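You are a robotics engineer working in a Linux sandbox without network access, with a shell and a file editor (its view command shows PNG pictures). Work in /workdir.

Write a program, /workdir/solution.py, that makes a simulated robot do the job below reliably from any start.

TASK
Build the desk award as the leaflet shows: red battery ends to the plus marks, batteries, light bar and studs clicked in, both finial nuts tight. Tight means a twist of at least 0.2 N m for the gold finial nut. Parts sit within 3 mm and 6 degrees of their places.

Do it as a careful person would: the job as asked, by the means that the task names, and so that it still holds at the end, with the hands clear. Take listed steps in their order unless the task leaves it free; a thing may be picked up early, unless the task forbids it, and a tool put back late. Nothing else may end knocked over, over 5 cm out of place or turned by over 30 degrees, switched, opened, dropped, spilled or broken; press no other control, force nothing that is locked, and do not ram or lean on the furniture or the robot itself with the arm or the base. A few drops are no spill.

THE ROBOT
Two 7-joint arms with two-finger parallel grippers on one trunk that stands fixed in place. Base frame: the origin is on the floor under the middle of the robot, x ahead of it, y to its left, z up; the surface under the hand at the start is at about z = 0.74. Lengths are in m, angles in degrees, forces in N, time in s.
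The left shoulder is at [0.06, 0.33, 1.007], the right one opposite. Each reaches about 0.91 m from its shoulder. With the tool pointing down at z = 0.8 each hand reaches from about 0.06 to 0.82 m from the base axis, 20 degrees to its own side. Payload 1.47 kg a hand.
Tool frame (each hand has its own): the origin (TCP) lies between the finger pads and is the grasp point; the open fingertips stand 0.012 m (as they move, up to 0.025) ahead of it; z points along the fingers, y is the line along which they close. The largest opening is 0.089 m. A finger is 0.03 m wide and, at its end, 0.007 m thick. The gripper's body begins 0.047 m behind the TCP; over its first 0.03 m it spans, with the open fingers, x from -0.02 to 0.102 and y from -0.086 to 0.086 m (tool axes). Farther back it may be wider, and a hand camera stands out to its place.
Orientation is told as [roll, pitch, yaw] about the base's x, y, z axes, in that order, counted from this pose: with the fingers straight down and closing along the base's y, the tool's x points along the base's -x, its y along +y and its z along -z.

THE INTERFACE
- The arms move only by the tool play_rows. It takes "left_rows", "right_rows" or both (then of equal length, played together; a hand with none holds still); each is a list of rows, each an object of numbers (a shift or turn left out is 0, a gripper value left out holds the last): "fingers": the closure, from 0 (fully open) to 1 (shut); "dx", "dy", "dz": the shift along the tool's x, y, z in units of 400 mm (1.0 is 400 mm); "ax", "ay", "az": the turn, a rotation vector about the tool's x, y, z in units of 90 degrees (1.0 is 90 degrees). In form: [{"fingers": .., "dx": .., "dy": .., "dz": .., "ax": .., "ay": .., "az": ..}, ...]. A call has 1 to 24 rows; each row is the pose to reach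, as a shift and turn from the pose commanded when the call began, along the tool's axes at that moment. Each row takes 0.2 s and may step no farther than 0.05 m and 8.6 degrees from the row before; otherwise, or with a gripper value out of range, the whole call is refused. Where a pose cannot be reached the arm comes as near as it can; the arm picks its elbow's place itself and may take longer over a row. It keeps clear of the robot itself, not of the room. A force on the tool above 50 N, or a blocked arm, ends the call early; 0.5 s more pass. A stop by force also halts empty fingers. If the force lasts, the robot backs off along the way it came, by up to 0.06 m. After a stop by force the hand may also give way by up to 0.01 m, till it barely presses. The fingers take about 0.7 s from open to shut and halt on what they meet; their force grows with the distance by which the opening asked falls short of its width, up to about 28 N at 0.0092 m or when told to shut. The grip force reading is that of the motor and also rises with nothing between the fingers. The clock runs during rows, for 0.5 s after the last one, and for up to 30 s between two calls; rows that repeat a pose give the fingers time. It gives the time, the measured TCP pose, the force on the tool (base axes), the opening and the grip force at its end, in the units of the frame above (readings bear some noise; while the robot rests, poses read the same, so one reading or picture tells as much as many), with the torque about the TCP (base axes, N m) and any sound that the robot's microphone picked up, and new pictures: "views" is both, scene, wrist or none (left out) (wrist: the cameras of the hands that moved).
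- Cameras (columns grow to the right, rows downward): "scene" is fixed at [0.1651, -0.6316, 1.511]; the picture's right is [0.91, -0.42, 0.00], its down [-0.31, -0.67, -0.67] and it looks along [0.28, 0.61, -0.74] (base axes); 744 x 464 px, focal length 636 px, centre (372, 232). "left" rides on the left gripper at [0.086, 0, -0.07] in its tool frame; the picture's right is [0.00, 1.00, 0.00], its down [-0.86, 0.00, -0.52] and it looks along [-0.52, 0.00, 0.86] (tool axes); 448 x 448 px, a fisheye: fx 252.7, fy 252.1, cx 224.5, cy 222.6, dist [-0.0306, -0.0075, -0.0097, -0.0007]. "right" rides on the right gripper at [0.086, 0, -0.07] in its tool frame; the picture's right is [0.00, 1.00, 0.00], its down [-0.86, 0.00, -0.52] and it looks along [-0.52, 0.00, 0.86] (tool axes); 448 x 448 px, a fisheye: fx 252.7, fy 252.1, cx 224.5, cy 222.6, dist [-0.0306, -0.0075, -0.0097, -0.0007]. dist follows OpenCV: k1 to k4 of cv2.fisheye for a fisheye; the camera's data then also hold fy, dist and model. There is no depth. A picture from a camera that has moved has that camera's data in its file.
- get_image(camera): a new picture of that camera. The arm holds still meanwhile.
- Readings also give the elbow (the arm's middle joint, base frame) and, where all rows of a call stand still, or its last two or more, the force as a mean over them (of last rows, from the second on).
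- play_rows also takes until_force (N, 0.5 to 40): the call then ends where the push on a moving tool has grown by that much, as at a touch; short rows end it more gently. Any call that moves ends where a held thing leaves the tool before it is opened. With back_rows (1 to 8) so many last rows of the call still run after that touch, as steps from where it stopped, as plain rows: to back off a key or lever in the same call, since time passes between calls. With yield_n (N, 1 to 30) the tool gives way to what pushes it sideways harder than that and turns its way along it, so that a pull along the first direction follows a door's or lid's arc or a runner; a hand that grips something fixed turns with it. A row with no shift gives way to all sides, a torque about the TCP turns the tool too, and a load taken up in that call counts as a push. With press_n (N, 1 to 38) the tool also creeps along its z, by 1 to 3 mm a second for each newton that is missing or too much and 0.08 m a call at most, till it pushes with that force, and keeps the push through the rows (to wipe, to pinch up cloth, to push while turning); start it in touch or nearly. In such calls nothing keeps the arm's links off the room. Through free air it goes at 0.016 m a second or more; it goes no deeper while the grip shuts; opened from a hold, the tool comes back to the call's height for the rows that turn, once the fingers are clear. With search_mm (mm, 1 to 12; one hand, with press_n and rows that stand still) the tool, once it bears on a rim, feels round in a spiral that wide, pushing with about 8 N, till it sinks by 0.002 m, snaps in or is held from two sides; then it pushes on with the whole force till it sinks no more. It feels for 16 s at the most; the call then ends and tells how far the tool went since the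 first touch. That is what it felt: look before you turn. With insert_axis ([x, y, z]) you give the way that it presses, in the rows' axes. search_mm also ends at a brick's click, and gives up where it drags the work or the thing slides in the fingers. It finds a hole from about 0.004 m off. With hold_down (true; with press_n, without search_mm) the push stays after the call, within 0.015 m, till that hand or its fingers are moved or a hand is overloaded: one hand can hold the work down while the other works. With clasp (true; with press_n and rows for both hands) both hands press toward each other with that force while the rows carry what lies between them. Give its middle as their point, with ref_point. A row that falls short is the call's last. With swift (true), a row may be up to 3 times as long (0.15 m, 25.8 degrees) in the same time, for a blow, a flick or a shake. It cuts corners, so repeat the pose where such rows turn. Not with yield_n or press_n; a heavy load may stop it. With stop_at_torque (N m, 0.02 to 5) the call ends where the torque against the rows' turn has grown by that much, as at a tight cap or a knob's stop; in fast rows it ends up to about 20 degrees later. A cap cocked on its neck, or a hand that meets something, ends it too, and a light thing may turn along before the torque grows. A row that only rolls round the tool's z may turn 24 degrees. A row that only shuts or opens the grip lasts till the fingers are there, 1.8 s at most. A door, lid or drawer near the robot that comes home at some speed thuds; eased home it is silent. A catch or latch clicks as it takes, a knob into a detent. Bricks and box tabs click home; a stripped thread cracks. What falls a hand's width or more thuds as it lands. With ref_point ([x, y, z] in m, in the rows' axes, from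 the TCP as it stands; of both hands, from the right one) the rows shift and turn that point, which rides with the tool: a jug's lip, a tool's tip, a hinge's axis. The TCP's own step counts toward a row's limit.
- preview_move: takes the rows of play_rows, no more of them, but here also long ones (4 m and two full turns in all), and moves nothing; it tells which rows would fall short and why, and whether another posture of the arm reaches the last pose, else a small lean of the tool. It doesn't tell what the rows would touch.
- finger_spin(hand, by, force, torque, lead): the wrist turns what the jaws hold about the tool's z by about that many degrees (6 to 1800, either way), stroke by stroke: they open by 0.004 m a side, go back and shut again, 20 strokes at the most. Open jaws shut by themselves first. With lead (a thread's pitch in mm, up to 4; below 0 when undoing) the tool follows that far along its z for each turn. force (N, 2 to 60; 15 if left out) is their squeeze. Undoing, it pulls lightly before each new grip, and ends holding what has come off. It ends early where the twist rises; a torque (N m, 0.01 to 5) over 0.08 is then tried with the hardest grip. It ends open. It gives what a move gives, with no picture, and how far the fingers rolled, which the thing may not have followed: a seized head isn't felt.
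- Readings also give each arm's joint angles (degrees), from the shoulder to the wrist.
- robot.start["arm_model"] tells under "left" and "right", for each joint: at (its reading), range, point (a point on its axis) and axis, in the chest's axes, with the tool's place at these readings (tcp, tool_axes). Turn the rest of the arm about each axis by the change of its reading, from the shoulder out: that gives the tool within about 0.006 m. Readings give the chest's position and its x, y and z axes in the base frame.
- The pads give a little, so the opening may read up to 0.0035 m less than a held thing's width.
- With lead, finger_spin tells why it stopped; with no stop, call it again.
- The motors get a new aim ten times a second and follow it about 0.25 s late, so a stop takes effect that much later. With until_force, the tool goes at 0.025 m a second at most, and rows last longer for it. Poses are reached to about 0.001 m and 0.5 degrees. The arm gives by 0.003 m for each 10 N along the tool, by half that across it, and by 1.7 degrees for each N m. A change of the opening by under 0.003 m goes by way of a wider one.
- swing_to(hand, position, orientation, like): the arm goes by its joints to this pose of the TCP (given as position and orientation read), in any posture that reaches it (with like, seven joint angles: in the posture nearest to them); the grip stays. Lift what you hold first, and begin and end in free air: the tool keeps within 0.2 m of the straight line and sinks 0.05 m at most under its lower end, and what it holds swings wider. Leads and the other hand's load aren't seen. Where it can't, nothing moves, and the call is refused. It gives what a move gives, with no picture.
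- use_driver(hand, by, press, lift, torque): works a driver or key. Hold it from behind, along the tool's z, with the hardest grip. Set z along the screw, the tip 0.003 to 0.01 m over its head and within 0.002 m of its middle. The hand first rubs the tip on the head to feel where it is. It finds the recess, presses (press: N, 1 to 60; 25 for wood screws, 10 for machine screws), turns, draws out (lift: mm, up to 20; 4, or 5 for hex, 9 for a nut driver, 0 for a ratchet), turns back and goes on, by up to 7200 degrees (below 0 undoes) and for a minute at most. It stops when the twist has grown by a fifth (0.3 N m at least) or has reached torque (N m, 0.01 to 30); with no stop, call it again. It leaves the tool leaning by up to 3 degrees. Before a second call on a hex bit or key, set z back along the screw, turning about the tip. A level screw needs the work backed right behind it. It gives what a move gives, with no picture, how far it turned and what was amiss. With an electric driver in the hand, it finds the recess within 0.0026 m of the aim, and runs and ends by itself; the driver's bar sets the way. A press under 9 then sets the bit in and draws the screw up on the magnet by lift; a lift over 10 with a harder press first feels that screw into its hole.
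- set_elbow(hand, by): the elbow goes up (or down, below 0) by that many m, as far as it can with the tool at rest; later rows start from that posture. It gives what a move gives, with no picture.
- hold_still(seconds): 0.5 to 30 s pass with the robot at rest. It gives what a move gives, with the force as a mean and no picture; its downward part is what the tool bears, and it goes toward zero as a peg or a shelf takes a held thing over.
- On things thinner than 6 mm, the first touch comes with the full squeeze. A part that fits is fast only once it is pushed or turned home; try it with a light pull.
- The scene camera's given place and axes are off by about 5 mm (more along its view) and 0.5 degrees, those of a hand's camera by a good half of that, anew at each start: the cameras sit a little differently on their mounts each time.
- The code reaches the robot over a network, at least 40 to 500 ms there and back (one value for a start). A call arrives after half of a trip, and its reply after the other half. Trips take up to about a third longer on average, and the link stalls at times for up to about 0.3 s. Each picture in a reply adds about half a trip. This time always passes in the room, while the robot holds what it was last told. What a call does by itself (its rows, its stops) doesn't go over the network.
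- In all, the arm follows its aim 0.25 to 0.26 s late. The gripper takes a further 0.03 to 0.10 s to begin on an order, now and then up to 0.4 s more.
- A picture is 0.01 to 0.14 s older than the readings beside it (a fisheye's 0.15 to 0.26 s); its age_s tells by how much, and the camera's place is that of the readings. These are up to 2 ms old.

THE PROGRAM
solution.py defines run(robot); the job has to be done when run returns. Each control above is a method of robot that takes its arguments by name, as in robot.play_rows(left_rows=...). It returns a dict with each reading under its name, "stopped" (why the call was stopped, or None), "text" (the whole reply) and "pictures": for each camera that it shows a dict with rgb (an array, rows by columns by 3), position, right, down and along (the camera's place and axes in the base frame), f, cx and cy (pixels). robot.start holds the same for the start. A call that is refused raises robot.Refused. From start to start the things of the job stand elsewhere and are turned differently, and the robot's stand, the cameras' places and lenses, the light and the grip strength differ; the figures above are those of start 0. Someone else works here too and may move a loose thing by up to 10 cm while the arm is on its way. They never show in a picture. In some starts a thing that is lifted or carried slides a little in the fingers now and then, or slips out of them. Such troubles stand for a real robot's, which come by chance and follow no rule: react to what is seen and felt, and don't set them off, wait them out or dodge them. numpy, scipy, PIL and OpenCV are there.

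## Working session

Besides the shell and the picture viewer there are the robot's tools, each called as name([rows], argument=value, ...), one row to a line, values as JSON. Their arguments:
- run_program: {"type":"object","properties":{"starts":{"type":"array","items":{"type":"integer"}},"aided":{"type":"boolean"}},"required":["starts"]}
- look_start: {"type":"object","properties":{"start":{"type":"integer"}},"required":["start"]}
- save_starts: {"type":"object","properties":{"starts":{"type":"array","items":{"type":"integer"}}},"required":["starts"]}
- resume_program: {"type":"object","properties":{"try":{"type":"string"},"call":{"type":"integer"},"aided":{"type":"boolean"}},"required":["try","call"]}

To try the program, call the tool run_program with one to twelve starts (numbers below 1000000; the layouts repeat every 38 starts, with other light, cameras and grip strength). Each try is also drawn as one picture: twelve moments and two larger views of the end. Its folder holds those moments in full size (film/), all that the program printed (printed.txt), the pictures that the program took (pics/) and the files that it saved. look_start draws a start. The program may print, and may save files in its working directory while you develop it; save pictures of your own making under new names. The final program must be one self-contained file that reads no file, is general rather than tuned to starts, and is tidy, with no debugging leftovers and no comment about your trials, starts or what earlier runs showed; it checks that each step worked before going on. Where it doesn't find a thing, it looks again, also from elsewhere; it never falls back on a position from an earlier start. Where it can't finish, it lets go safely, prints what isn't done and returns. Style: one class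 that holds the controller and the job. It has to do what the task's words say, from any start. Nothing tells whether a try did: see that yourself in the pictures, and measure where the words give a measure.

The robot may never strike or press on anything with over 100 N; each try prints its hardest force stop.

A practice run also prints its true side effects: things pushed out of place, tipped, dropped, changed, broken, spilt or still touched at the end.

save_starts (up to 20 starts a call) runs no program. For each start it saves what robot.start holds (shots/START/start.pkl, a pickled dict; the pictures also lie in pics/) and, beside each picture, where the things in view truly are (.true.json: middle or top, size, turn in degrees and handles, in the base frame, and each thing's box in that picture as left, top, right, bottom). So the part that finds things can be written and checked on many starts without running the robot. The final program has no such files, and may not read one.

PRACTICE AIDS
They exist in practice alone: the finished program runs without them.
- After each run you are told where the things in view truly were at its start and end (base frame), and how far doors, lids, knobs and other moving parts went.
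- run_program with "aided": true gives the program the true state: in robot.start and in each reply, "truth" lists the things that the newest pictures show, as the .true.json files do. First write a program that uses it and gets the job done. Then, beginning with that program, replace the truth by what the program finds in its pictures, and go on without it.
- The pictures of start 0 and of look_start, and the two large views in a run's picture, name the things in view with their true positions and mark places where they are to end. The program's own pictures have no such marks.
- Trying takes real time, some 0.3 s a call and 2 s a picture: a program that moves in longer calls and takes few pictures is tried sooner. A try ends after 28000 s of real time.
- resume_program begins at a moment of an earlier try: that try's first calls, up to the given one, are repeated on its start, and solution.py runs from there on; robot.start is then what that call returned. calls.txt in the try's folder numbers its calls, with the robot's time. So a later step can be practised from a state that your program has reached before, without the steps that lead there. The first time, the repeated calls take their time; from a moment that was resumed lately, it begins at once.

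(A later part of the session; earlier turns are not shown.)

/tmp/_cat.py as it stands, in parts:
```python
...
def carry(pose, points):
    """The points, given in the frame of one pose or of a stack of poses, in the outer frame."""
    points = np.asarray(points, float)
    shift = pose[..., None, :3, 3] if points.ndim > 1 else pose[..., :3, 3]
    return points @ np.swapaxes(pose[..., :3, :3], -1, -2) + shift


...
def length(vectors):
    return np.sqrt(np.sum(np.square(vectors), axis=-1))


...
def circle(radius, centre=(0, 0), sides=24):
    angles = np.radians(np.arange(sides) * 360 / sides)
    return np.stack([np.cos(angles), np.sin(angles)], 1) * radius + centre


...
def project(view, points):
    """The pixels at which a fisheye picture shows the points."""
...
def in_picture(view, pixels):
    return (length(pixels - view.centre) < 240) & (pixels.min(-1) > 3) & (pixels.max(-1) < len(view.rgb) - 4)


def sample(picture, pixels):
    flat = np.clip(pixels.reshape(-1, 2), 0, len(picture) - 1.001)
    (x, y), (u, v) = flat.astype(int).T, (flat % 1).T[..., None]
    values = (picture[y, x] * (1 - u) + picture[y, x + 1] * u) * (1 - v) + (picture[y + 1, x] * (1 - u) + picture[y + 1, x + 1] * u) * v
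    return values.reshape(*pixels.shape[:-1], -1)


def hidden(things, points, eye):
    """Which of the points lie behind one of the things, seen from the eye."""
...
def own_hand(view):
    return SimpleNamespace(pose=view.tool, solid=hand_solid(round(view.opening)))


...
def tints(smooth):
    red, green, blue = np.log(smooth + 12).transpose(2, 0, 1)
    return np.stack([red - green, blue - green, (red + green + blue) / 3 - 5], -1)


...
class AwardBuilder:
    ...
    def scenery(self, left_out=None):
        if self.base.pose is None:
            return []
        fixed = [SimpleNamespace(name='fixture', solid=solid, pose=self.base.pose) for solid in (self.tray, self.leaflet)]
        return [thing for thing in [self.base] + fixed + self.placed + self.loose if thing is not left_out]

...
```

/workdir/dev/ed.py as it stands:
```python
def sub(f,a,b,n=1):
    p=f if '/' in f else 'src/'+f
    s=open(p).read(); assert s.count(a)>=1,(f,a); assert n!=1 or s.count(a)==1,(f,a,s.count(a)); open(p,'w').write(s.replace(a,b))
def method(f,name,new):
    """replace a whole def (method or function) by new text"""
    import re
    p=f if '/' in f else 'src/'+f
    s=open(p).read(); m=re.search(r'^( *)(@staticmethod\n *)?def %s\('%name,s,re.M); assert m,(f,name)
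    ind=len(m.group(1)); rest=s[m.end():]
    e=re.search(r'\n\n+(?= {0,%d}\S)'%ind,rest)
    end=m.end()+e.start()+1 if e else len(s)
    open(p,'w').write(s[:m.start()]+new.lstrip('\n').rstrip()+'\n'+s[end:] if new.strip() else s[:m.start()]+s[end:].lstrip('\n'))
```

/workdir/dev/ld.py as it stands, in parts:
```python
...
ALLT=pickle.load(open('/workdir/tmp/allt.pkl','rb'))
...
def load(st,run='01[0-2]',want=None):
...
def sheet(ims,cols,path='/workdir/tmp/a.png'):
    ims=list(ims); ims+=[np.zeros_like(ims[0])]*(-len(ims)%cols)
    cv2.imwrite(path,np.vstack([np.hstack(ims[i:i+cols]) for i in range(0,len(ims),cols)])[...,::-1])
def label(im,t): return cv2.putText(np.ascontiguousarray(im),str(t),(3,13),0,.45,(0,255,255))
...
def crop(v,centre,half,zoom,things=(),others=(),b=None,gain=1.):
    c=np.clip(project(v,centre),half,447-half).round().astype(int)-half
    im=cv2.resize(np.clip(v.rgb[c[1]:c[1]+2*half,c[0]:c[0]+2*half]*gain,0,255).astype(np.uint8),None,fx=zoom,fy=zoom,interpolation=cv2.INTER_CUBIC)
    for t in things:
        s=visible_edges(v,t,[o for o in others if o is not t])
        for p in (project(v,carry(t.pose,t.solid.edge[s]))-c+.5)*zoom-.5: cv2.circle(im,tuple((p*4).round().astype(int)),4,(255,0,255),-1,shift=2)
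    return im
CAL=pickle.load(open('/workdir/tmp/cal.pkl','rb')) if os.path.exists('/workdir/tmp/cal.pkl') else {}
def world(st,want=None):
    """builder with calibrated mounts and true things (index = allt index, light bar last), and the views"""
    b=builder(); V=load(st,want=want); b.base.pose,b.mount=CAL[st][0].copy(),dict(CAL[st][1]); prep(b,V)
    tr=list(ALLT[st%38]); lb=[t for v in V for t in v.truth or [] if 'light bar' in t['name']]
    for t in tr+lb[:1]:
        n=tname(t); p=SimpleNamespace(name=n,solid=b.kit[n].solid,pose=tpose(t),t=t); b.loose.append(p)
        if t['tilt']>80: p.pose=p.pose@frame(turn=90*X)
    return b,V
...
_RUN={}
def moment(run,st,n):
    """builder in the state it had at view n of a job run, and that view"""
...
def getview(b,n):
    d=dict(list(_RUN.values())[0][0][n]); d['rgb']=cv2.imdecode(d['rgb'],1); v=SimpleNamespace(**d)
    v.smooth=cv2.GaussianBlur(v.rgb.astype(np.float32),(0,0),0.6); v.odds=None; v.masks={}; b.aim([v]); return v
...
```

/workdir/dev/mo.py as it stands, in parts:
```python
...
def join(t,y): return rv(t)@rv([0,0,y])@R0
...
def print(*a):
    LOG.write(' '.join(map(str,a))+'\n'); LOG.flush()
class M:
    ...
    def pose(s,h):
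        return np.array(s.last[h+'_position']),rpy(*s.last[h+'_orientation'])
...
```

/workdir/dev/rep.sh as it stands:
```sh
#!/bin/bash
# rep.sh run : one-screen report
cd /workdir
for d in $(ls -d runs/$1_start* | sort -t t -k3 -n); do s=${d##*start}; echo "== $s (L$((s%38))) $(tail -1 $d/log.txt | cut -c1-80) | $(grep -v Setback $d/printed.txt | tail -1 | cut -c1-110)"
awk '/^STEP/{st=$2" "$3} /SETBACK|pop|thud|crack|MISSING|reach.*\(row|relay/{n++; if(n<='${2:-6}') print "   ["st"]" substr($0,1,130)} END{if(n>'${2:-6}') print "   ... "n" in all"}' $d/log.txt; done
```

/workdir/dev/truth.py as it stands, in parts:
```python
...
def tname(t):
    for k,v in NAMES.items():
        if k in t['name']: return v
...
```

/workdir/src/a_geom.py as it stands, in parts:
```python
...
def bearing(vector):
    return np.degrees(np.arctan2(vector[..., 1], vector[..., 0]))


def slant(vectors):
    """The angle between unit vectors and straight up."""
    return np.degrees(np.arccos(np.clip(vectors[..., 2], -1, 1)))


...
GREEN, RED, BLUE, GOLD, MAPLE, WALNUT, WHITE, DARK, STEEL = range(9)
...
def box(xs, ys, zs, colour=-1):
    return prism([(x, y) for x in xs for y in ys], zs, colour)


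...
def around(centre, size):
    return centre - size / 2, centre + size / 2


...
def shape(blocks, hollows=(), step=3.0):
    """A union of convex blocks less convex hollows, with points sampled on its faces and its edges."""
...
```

```bash
cd /workdir; python - <<'E'
exec(open('dev/ed.py').read())
method('a_geom.py','tray','''
def tray():
    """What is fixed to the mat round the base: pegs, stands and corner stops."""
    blocks = [box(around(x + side, 5), around(y, 8), (-30, -22), MAPLE)
              for x in (-70, -120, -170) for side in (-10, 10) for y in (-176, -214)]
    blocks += [box(around(x + side, 8), around(y, span), (-30, top), MAPLE)
               for x, y, span, apart, top in ((5, 250, 100, 7.5, -22), (75, 250, 100, 7.5, -18), (25, -330, 30, 9.5, -20))
               for side in (-apart, apart)]
    blocks += [box((x * sx, 70.5 * sx), (y * sy, 125.5 * sy), (-30, -22), MAPLE)
               for sx in (-1, 1) for sy in (-1, 1) for x, y in ((60.5, 90.5), (35.5, 115.5))]
    return shape(blocks, step=5)
''')
E
cat dev/t_plan.py dev/truth.py; cat > /tmp/j.py <<'E'
exec(open('/workdir/dev/ld.py').read())
for st in range(38,76):
    F=pickle.load(open('/workdir/tmp/found%d.pkl'%st,'rb')); B=CAL[st][0][:3,3]
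    out=[]
    for n,p in F:
        if n=='light bar': out.append('LB %s y%d t%d'%((p[:3,3]-B*(1,1,0)).round().astype(int).tolist(),bearing(p[:3,0]),slant(p[:3,2])))
    for t in ALLT[st%38]:
        if t['tilt']>3 and 'battery cell' not in t['name']: out.append('%s %s y%d t%d'%(tname(t),(np.array(t['centre'])*1000-B*(1,1,0)).round().astype(int).tolist(),t['yaw'],t['tilt']))
    print(st%38,B[:2].round().astype(int).tolist(),' | '.join(out))
E
timeout 100 python /tmp/j.py | tr -d ',' ; grep -h -A3 "plan.*relay" runs/015_start{77,79,86}/log.txt | grep -v "held\|gauge" | cut -c1-100 | head; grep -h -A4 "plan.*relay" runs/015_start{77,79,86}/log.txt | grep " re " | cut -c1-100 | head
```

```text
import time,sys,pickle
exec(''.join(open('/workdir/src/'+f).read() for f in ('a_geom.py','b_motion.py','c_plan.py'))+open('/workdir/dev/truth.py').read())
A=pickle.load(open('/workdir/tmp/allt.pkl','rb'))
t=time.time(); b=AwardBuilder(SimpleNamespace(start={})); print(time.time()-t,{n:len(g.poses) for n,g in b.grips.items()})
for s in map(int,sys.argv[1:]):
    b.base.pose=tbase(A[s]); b.placed=[]; b.loose=[]
    for t in A[s]:
        n=tname(t); p=SimpleNamespace(name=n,solid=b.kit[n].solid,pose=tpose(t)); b.loose.append(p)
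        if t['tilt']>80: p.pose=p.pose@frame(turn=90*X)
        c=carry(p.pose,p.solid.corners); p.pose[2,3]+=(b.ground(c)-c[:,2]).max()
    b.loose.append(SimpleNamespace(name='light bar',solid=b.kit['light bar'].solid,pose=frame(b.base.pose[:3,3]+(-180,0,-22),90*Z)))
    out=[]; t0=time.time()
    for step in STEPS:
        for k in range(3):
            t=time.time(); p=b.plan(step,[q for q in b.loose if q.name==step[0]])
            if not p: out.append(step[0][:4]+':NONE'); break
            tl=[slant(-(q@p.grip)[:3,2]) for q in p.poses]
            out.append('%s:%s%.0f%s'%(step[0][:4],p.hand[0],p.cost,('' if max(tl)<1 else '(%d,%d)'%tuple(np.round(tl)))+('' if p.kind=='fit' else '>'))+('[%.0fs]'%(time.time()-t) if time.time()-t>3 else ''))
            p.part.pose=p.poses[1]
            if p.kind=='fit': p.part.pose=b.goal(step); b.loose=[q for q in b.loose if q is not p.part]; b.placed.append(p.part); break
    print(s,'%.0fs'%(time.time()-t0),' '.join(out))
NAMES={'battery cell':'battery','cover':'cover','stud':'stud','light':'light bar','pillar':'pillar','play':'blue panel','rail':'rail','name':'name panel','beam':'beam','crest':'crest','nut':'nut'}
def tname(t):
    for k,v in NAMES.items():
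        if k in t['name']: return v
def tpose(t): return frame(1000*np.array(t['centre']),t['yaw']*Z)
def tbase(tr):
    p=max([t for t in tr if 'pillar' in t['name']],key=lambda t:t['centre'][1])['centre']
    return frame((round((p[0]*1000-80)/25)*25,round((p[1]*1000+190)/10)*10,779))
0 [474 129] LB [-179 29 757] y112 t0
1 [425 -71] LB [-197 -17 757] y-113 t0 | nut [-29 -382 758] y-73 t25
2 [524 -70] LB [76 142 757] y-3 t0
3 [426 130] LB [-188 28 758] y-82 t0 | stud [-218 -176 751] y148 t33
4 [575 -20] LB [-8 150 757] y174 t0 | stud [-219 -341 750] y-33 t29
5 [525 130] LB [-233 -115 748] y-84 t0
6 [525 -20] LB [-143 203 757] y-119 t0
7 [525 -20] LB [-234 -97 748] y102 t0 | stud [-216 -376 750] y-64 t30 | stud [-222 -303 750] y117 t25
8 [474 30] LB [20 183 757] y-122 t0
9 [575 30] LB [-168 -66 757] y-84 t0 | stud [72 -376 751] y88 t35
10 [425 -20] LB [-233 -15 748] y82 t0 | nut [-225 -166 758] y131 t22
11 [524 -70] LB [27 -141 757] y175 t0 | stud [-171 -377 751] y-64 t33
12 [475 79] LB [-201 61 758] y61 t0 | name panel [-231 277 746] y-101 t106
13 [576 30] LB [-180 0 758] y90 t0 | nut [-224 19 758] y-24 t26
14 [424 80] LB [-180 0 757] y90 t90
15 [426 80] LB [-182 44 758] y-74 t0 | stud [-143 -377 751] y1 t31
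16 [525 -70] LB [-180 0 757] y-89 t0
17 [475 -19] LB [-207 -59 758] y87 t0
18 [426 -20] LB [-126 -270 757] y163 t0
19 [575 129] LB [-64 201 757] y-60 t0 | stud [-216 -324 752] y173 t38 | stud [-221 -176 752] y100 t83
20 [475 29] LB [-100 291 757] y-83 t0
21 [526 -21] LB [-180 0 757] y-89 t0 | stud [-195 -377 751] y-100 t30
22 [525 -19] LB [-224 206 748] y-90 t0
23 [475 -70] LB [-221 -42 749] y-91 t0 | rail [-234 169 748] y-84 t90
24 [575 -19] LB [-194 -21 758] y115 t0 | stud [-217 -259 751] y148 t33
25 [575 31] LB [-181 -22 757] y64 t0 | stud [-206 -380 750] y110 t30
26 [425 131] LB [-181 56 758] y-83 t0 | stud [-216 -31 752] y168 t37
27 [426 -19] LB [-181 0 758] y-90 t0 | stud [-193 -380 750] y-88 t28
28 [475 81] LB [-231 56 748] y99 t0 | stud [-220 -238 752] y90 t83 | nut [62 -387 758] y-59 t22
29 [475 130] LB [-160 39 757] y-92 t0 | stud [-216 -128 751] y120 t35
30 [424 -20] LB [-44 -157 757] y-179 t0 | stud [88 -380 752] y-157 t83
31 [424 30] LB [104 158 757] y178 t0
32 [574 30] LB [-180 0 758] y-89 t90 | nut [-222 -303 758] y-102 t26
33 [574 30] LB [-180 -59 758] y101 t0 | stud [-216 -199 751] y-74 t33
34 [425 80] LB [-180 0 758] y90 t0
35 [426 80] LB [91 92 757] y-80 t0
36 [526 80] LB [-94 219 757] y142 t0 | stud [-98 -376 751] y-70 t36
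37 [425 80] LB [-180 0 757] y-89 t0 | stud [-216 -349 751] y-54 t35 | nut [-223 -301 758] y29 t27
  plan right relay 4.9 [453.0,-320.0,756.0] > [250.0,70.0,756.0] lean [12.0,0.0] head [-62.0,60.0] g
  sink [-0.1,-0.1,-0.7] F [0.0,-0.0,0.0] c94
--
  plan right relay 2.4 [201.0,-199.0,747.0] > [250.0,14.0,756.0] lean [15.0,15.0] head [2.0,30.0] gr
  sink [0.1,0.4,-0.2] F [-1.0,-1.0,0.0] c109
--
  plan right relay 4.5 [201.0,-326.0,747.0] > [292.0,-322.0,756.0] lean [15.0,15.0] head [13.0,-0.0]
  sink [-1.5,-1.0,0.4] F [1.0,1.0,0.0] c103
  re battery d[1.7,-1.0,0.7] y59 t0 s0.92 f0.83 l0.93 err[0.6,-0.1,0.0] ty60,0 v34
  re battery d[-1.9,-0.5,0.2] y-58 t0 s0.90 f0.64 l0.91 err[0.2,0.8,0.0] ty-60,94 v39
  re battery d[0.3,-1.0,-0.4] y90 t0 s0.88 f0.82 l0.90 err[-0.2,-0.9,0.0] ty90,0 v34
```

```bash
cd /workdir; cat > /tmp/j.py <<'E'
exec(open('/workdir/dev/ld.py').read())
ims=[]
for st in (43,45,48,60,61,66,52,70):
    F=pickle.load(open('/workdir/tmp/found%d.pkl'%st,'rb')); p=[p for n,p in F if n=='light bar'][0]
    b,V=world(st); c=p[:3,3]
    V=[v for v in V if length(project(v,c)-v.centre)<190 and not hidden([own_hand(v)],c[None],v.pose[:3,3])[0]]
    v=min(V,key=lambda v:length(v.pose[:3,3]-c)); h=int(np.clip(252*75/length(v.pose[:3,3]-c),30,150))
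    ims.append(label(cv2.resize(crop(v,c,h,3),(250,250),interpolation=cv2.INTER_AREA),'L%d'%(st%38)))
b,v=moment(15,79,60); 
for st,c in ((79,(208,-46,751)),(79,(237,158,757)),(87,(552,-211,757)),(84,(349,-365,748))):
    b,v=moment(15,st,20); c=np.array(c,float); D=list(_RUN.values())[0][0]
    n=min([d['number'] for d in D if d['tag'] in('over','survey')][-12:],key=lambda n:length(D[n]['nominal'][:3,3]-c)); v=getview(b,n); h=int(np.clip(252*90/length(v.pose[:3,3]-c),30,150))
    ims.append(label(cv2.resize(crop(v,c,h,3),(250,250),interpolation=cv2.INTER_AREA),'%d v%d'%(st,n)))
sheet(ims,6)
E
timeout 200 python /tmp/j.py; grep -A400 "STEP light" runs/015_start84/log.txt | grep -v "  re \|over" | grep -B1 -A8 -m1 relay | cut -c1-150
```

```text
  SETBACK the light bar is not between the fingers t467 c229 v75
  plan right relay 1.5 [495.0,212.0,757.0] > [348.0,-364.0,748.0] lean [0.0,0.0] head [57.0,-0.0] grip [18.0,0.0,26.0] [33, 24]
  SETBACK the light bar is not between the fingers t503 c246 v80
  plan right relay 2.1 [495.0,213.0,757.0] > [348.0,-364.0,748.0] lean [0.0,0.0] head [57.0,0.0] grip [-38.0,0.0,21.0] [33, 24]
  held w15.5 [-0.0,0.0,-0.5] t520 c255 v83
  gauge [0.4,0.2,-0.2]  v83
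  sink [0.7,-0.8,0.4] F [0.0,0.0,0.0] c260
  MISSING ['light bar']
  found light bar [349.0,-365.0,748.0] y0 t0 s0.71 f0.85
  MISSING ['light bar']
```

View /workdir/tmp/a.png

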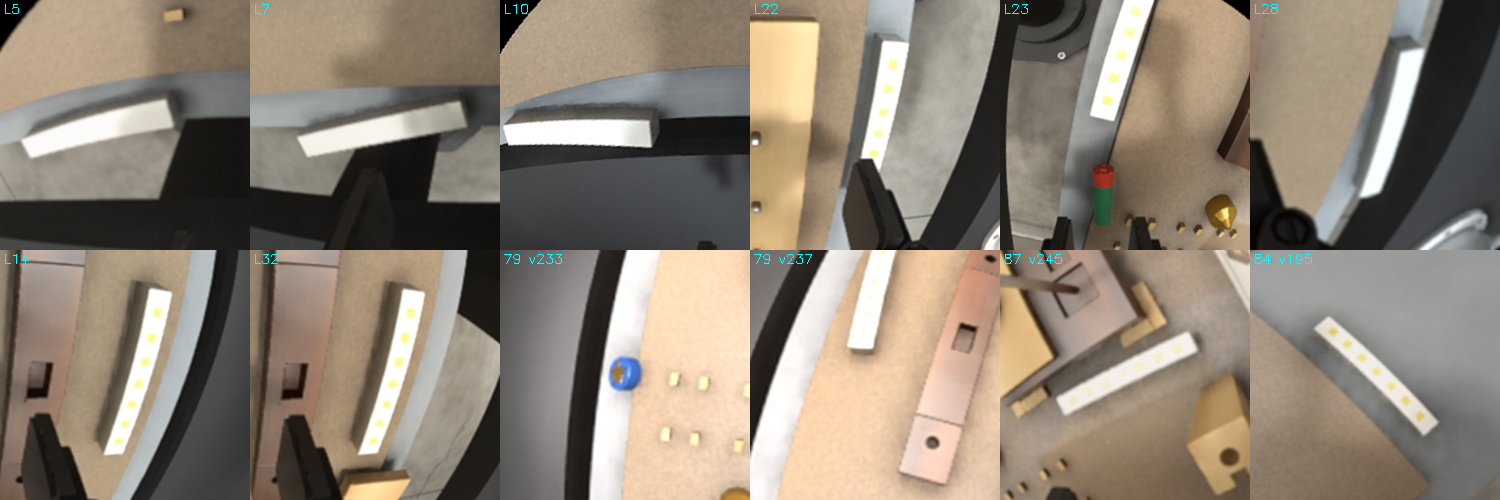

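```bash
cd /workdir
cat > /tmp/j.py <<'E'
exec(open('/workdir/dev/ld.py').read())
G={k:[] for k in('bar','led','side','table','mat')}
rng=np.random.default_rng(0)
for st in range(76,88):
    b,v=moment(15,st,20); D,W=list(_RUN.values())[0]; k=0
    for n in range(0,len(W),1):
        if len(W[n]['placed'])!=7 and n>9 or k>22: continue
        b,v=moment(15,st,n); 
        L=[p for p in b.loose if p.name=='light bar'] if n>9 else []
        t=tints(v.smooth)-np.float32([*b.cast[v.hand],0])
        def take(key,P,extra=()):
            px=project(v,P); ok=in_picture(v,px)&~hidden([own_hand(v)]+[x for x in b.scenery() if not any(x is l for l in L)],P+.5*Z,v.pose[:3,3])
            G[key].append(np.column_stack([sample(t,px[ok]).reshape(-1,3),np.full(ok.sum(),st)])) if ok.any() else 0
        if L and length(project(v,L[0].pose[:3,3])-v.centre)<200:
            k+=1; p=L[0].pose
            if p[2,2]>.9:
                take('bar',carry(p,[(x,y,8) for x in range(-49,50,14) for y in(-4,0,4)])); take('led',carry(p,[(x,0,8) for x in range(-42,43,14)]))
            take('table',carry(b.base.pose,np.column_stack([rng.uniform(-230,-215,20),rng.uniform(-300,300,20),np.full(20,-39)])))
            take('mat',carry(b.base.pose,np.column_stack([rng.uniform(-200,100,40),rng.uniform(-360,360,40),np.full(40,-30)])))
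import pickle; pickle.dump(G,open('/workdir/tmp/white.pkl','wb'))
im=[np.full((400,400,3),255,np.uint8) for _ in range(3)]
for key,col in(('mat',(200,160,100)),('table',(0,0,255)),('led',(255,0,0)),('bar',(0,150,0))):
    A=np.vstack(G[key]); A=A[rng.permutation(len(A))[:2500]]
    for a in A:
        for i,(x,y) in enumerate(((200+a[0]*700,200-a[1]*400),(200+a[0]*700,120-a[2]*200),(200+a[1]*400,120-a[2]*200))): cv2.circle(im[i],(int(x),int(y)),1,col,-1)
for i,m in enumerate(im):
    cv2.line(m,(200,0),(200,399),(0,0,0)); y=200 if i==0 else 120; cv2.line(m,(0,y),(399,y),(0,0,0))
sheet(im,3)
E
timeout 300 python /tmp/j.py
```

```text
(no output)
```

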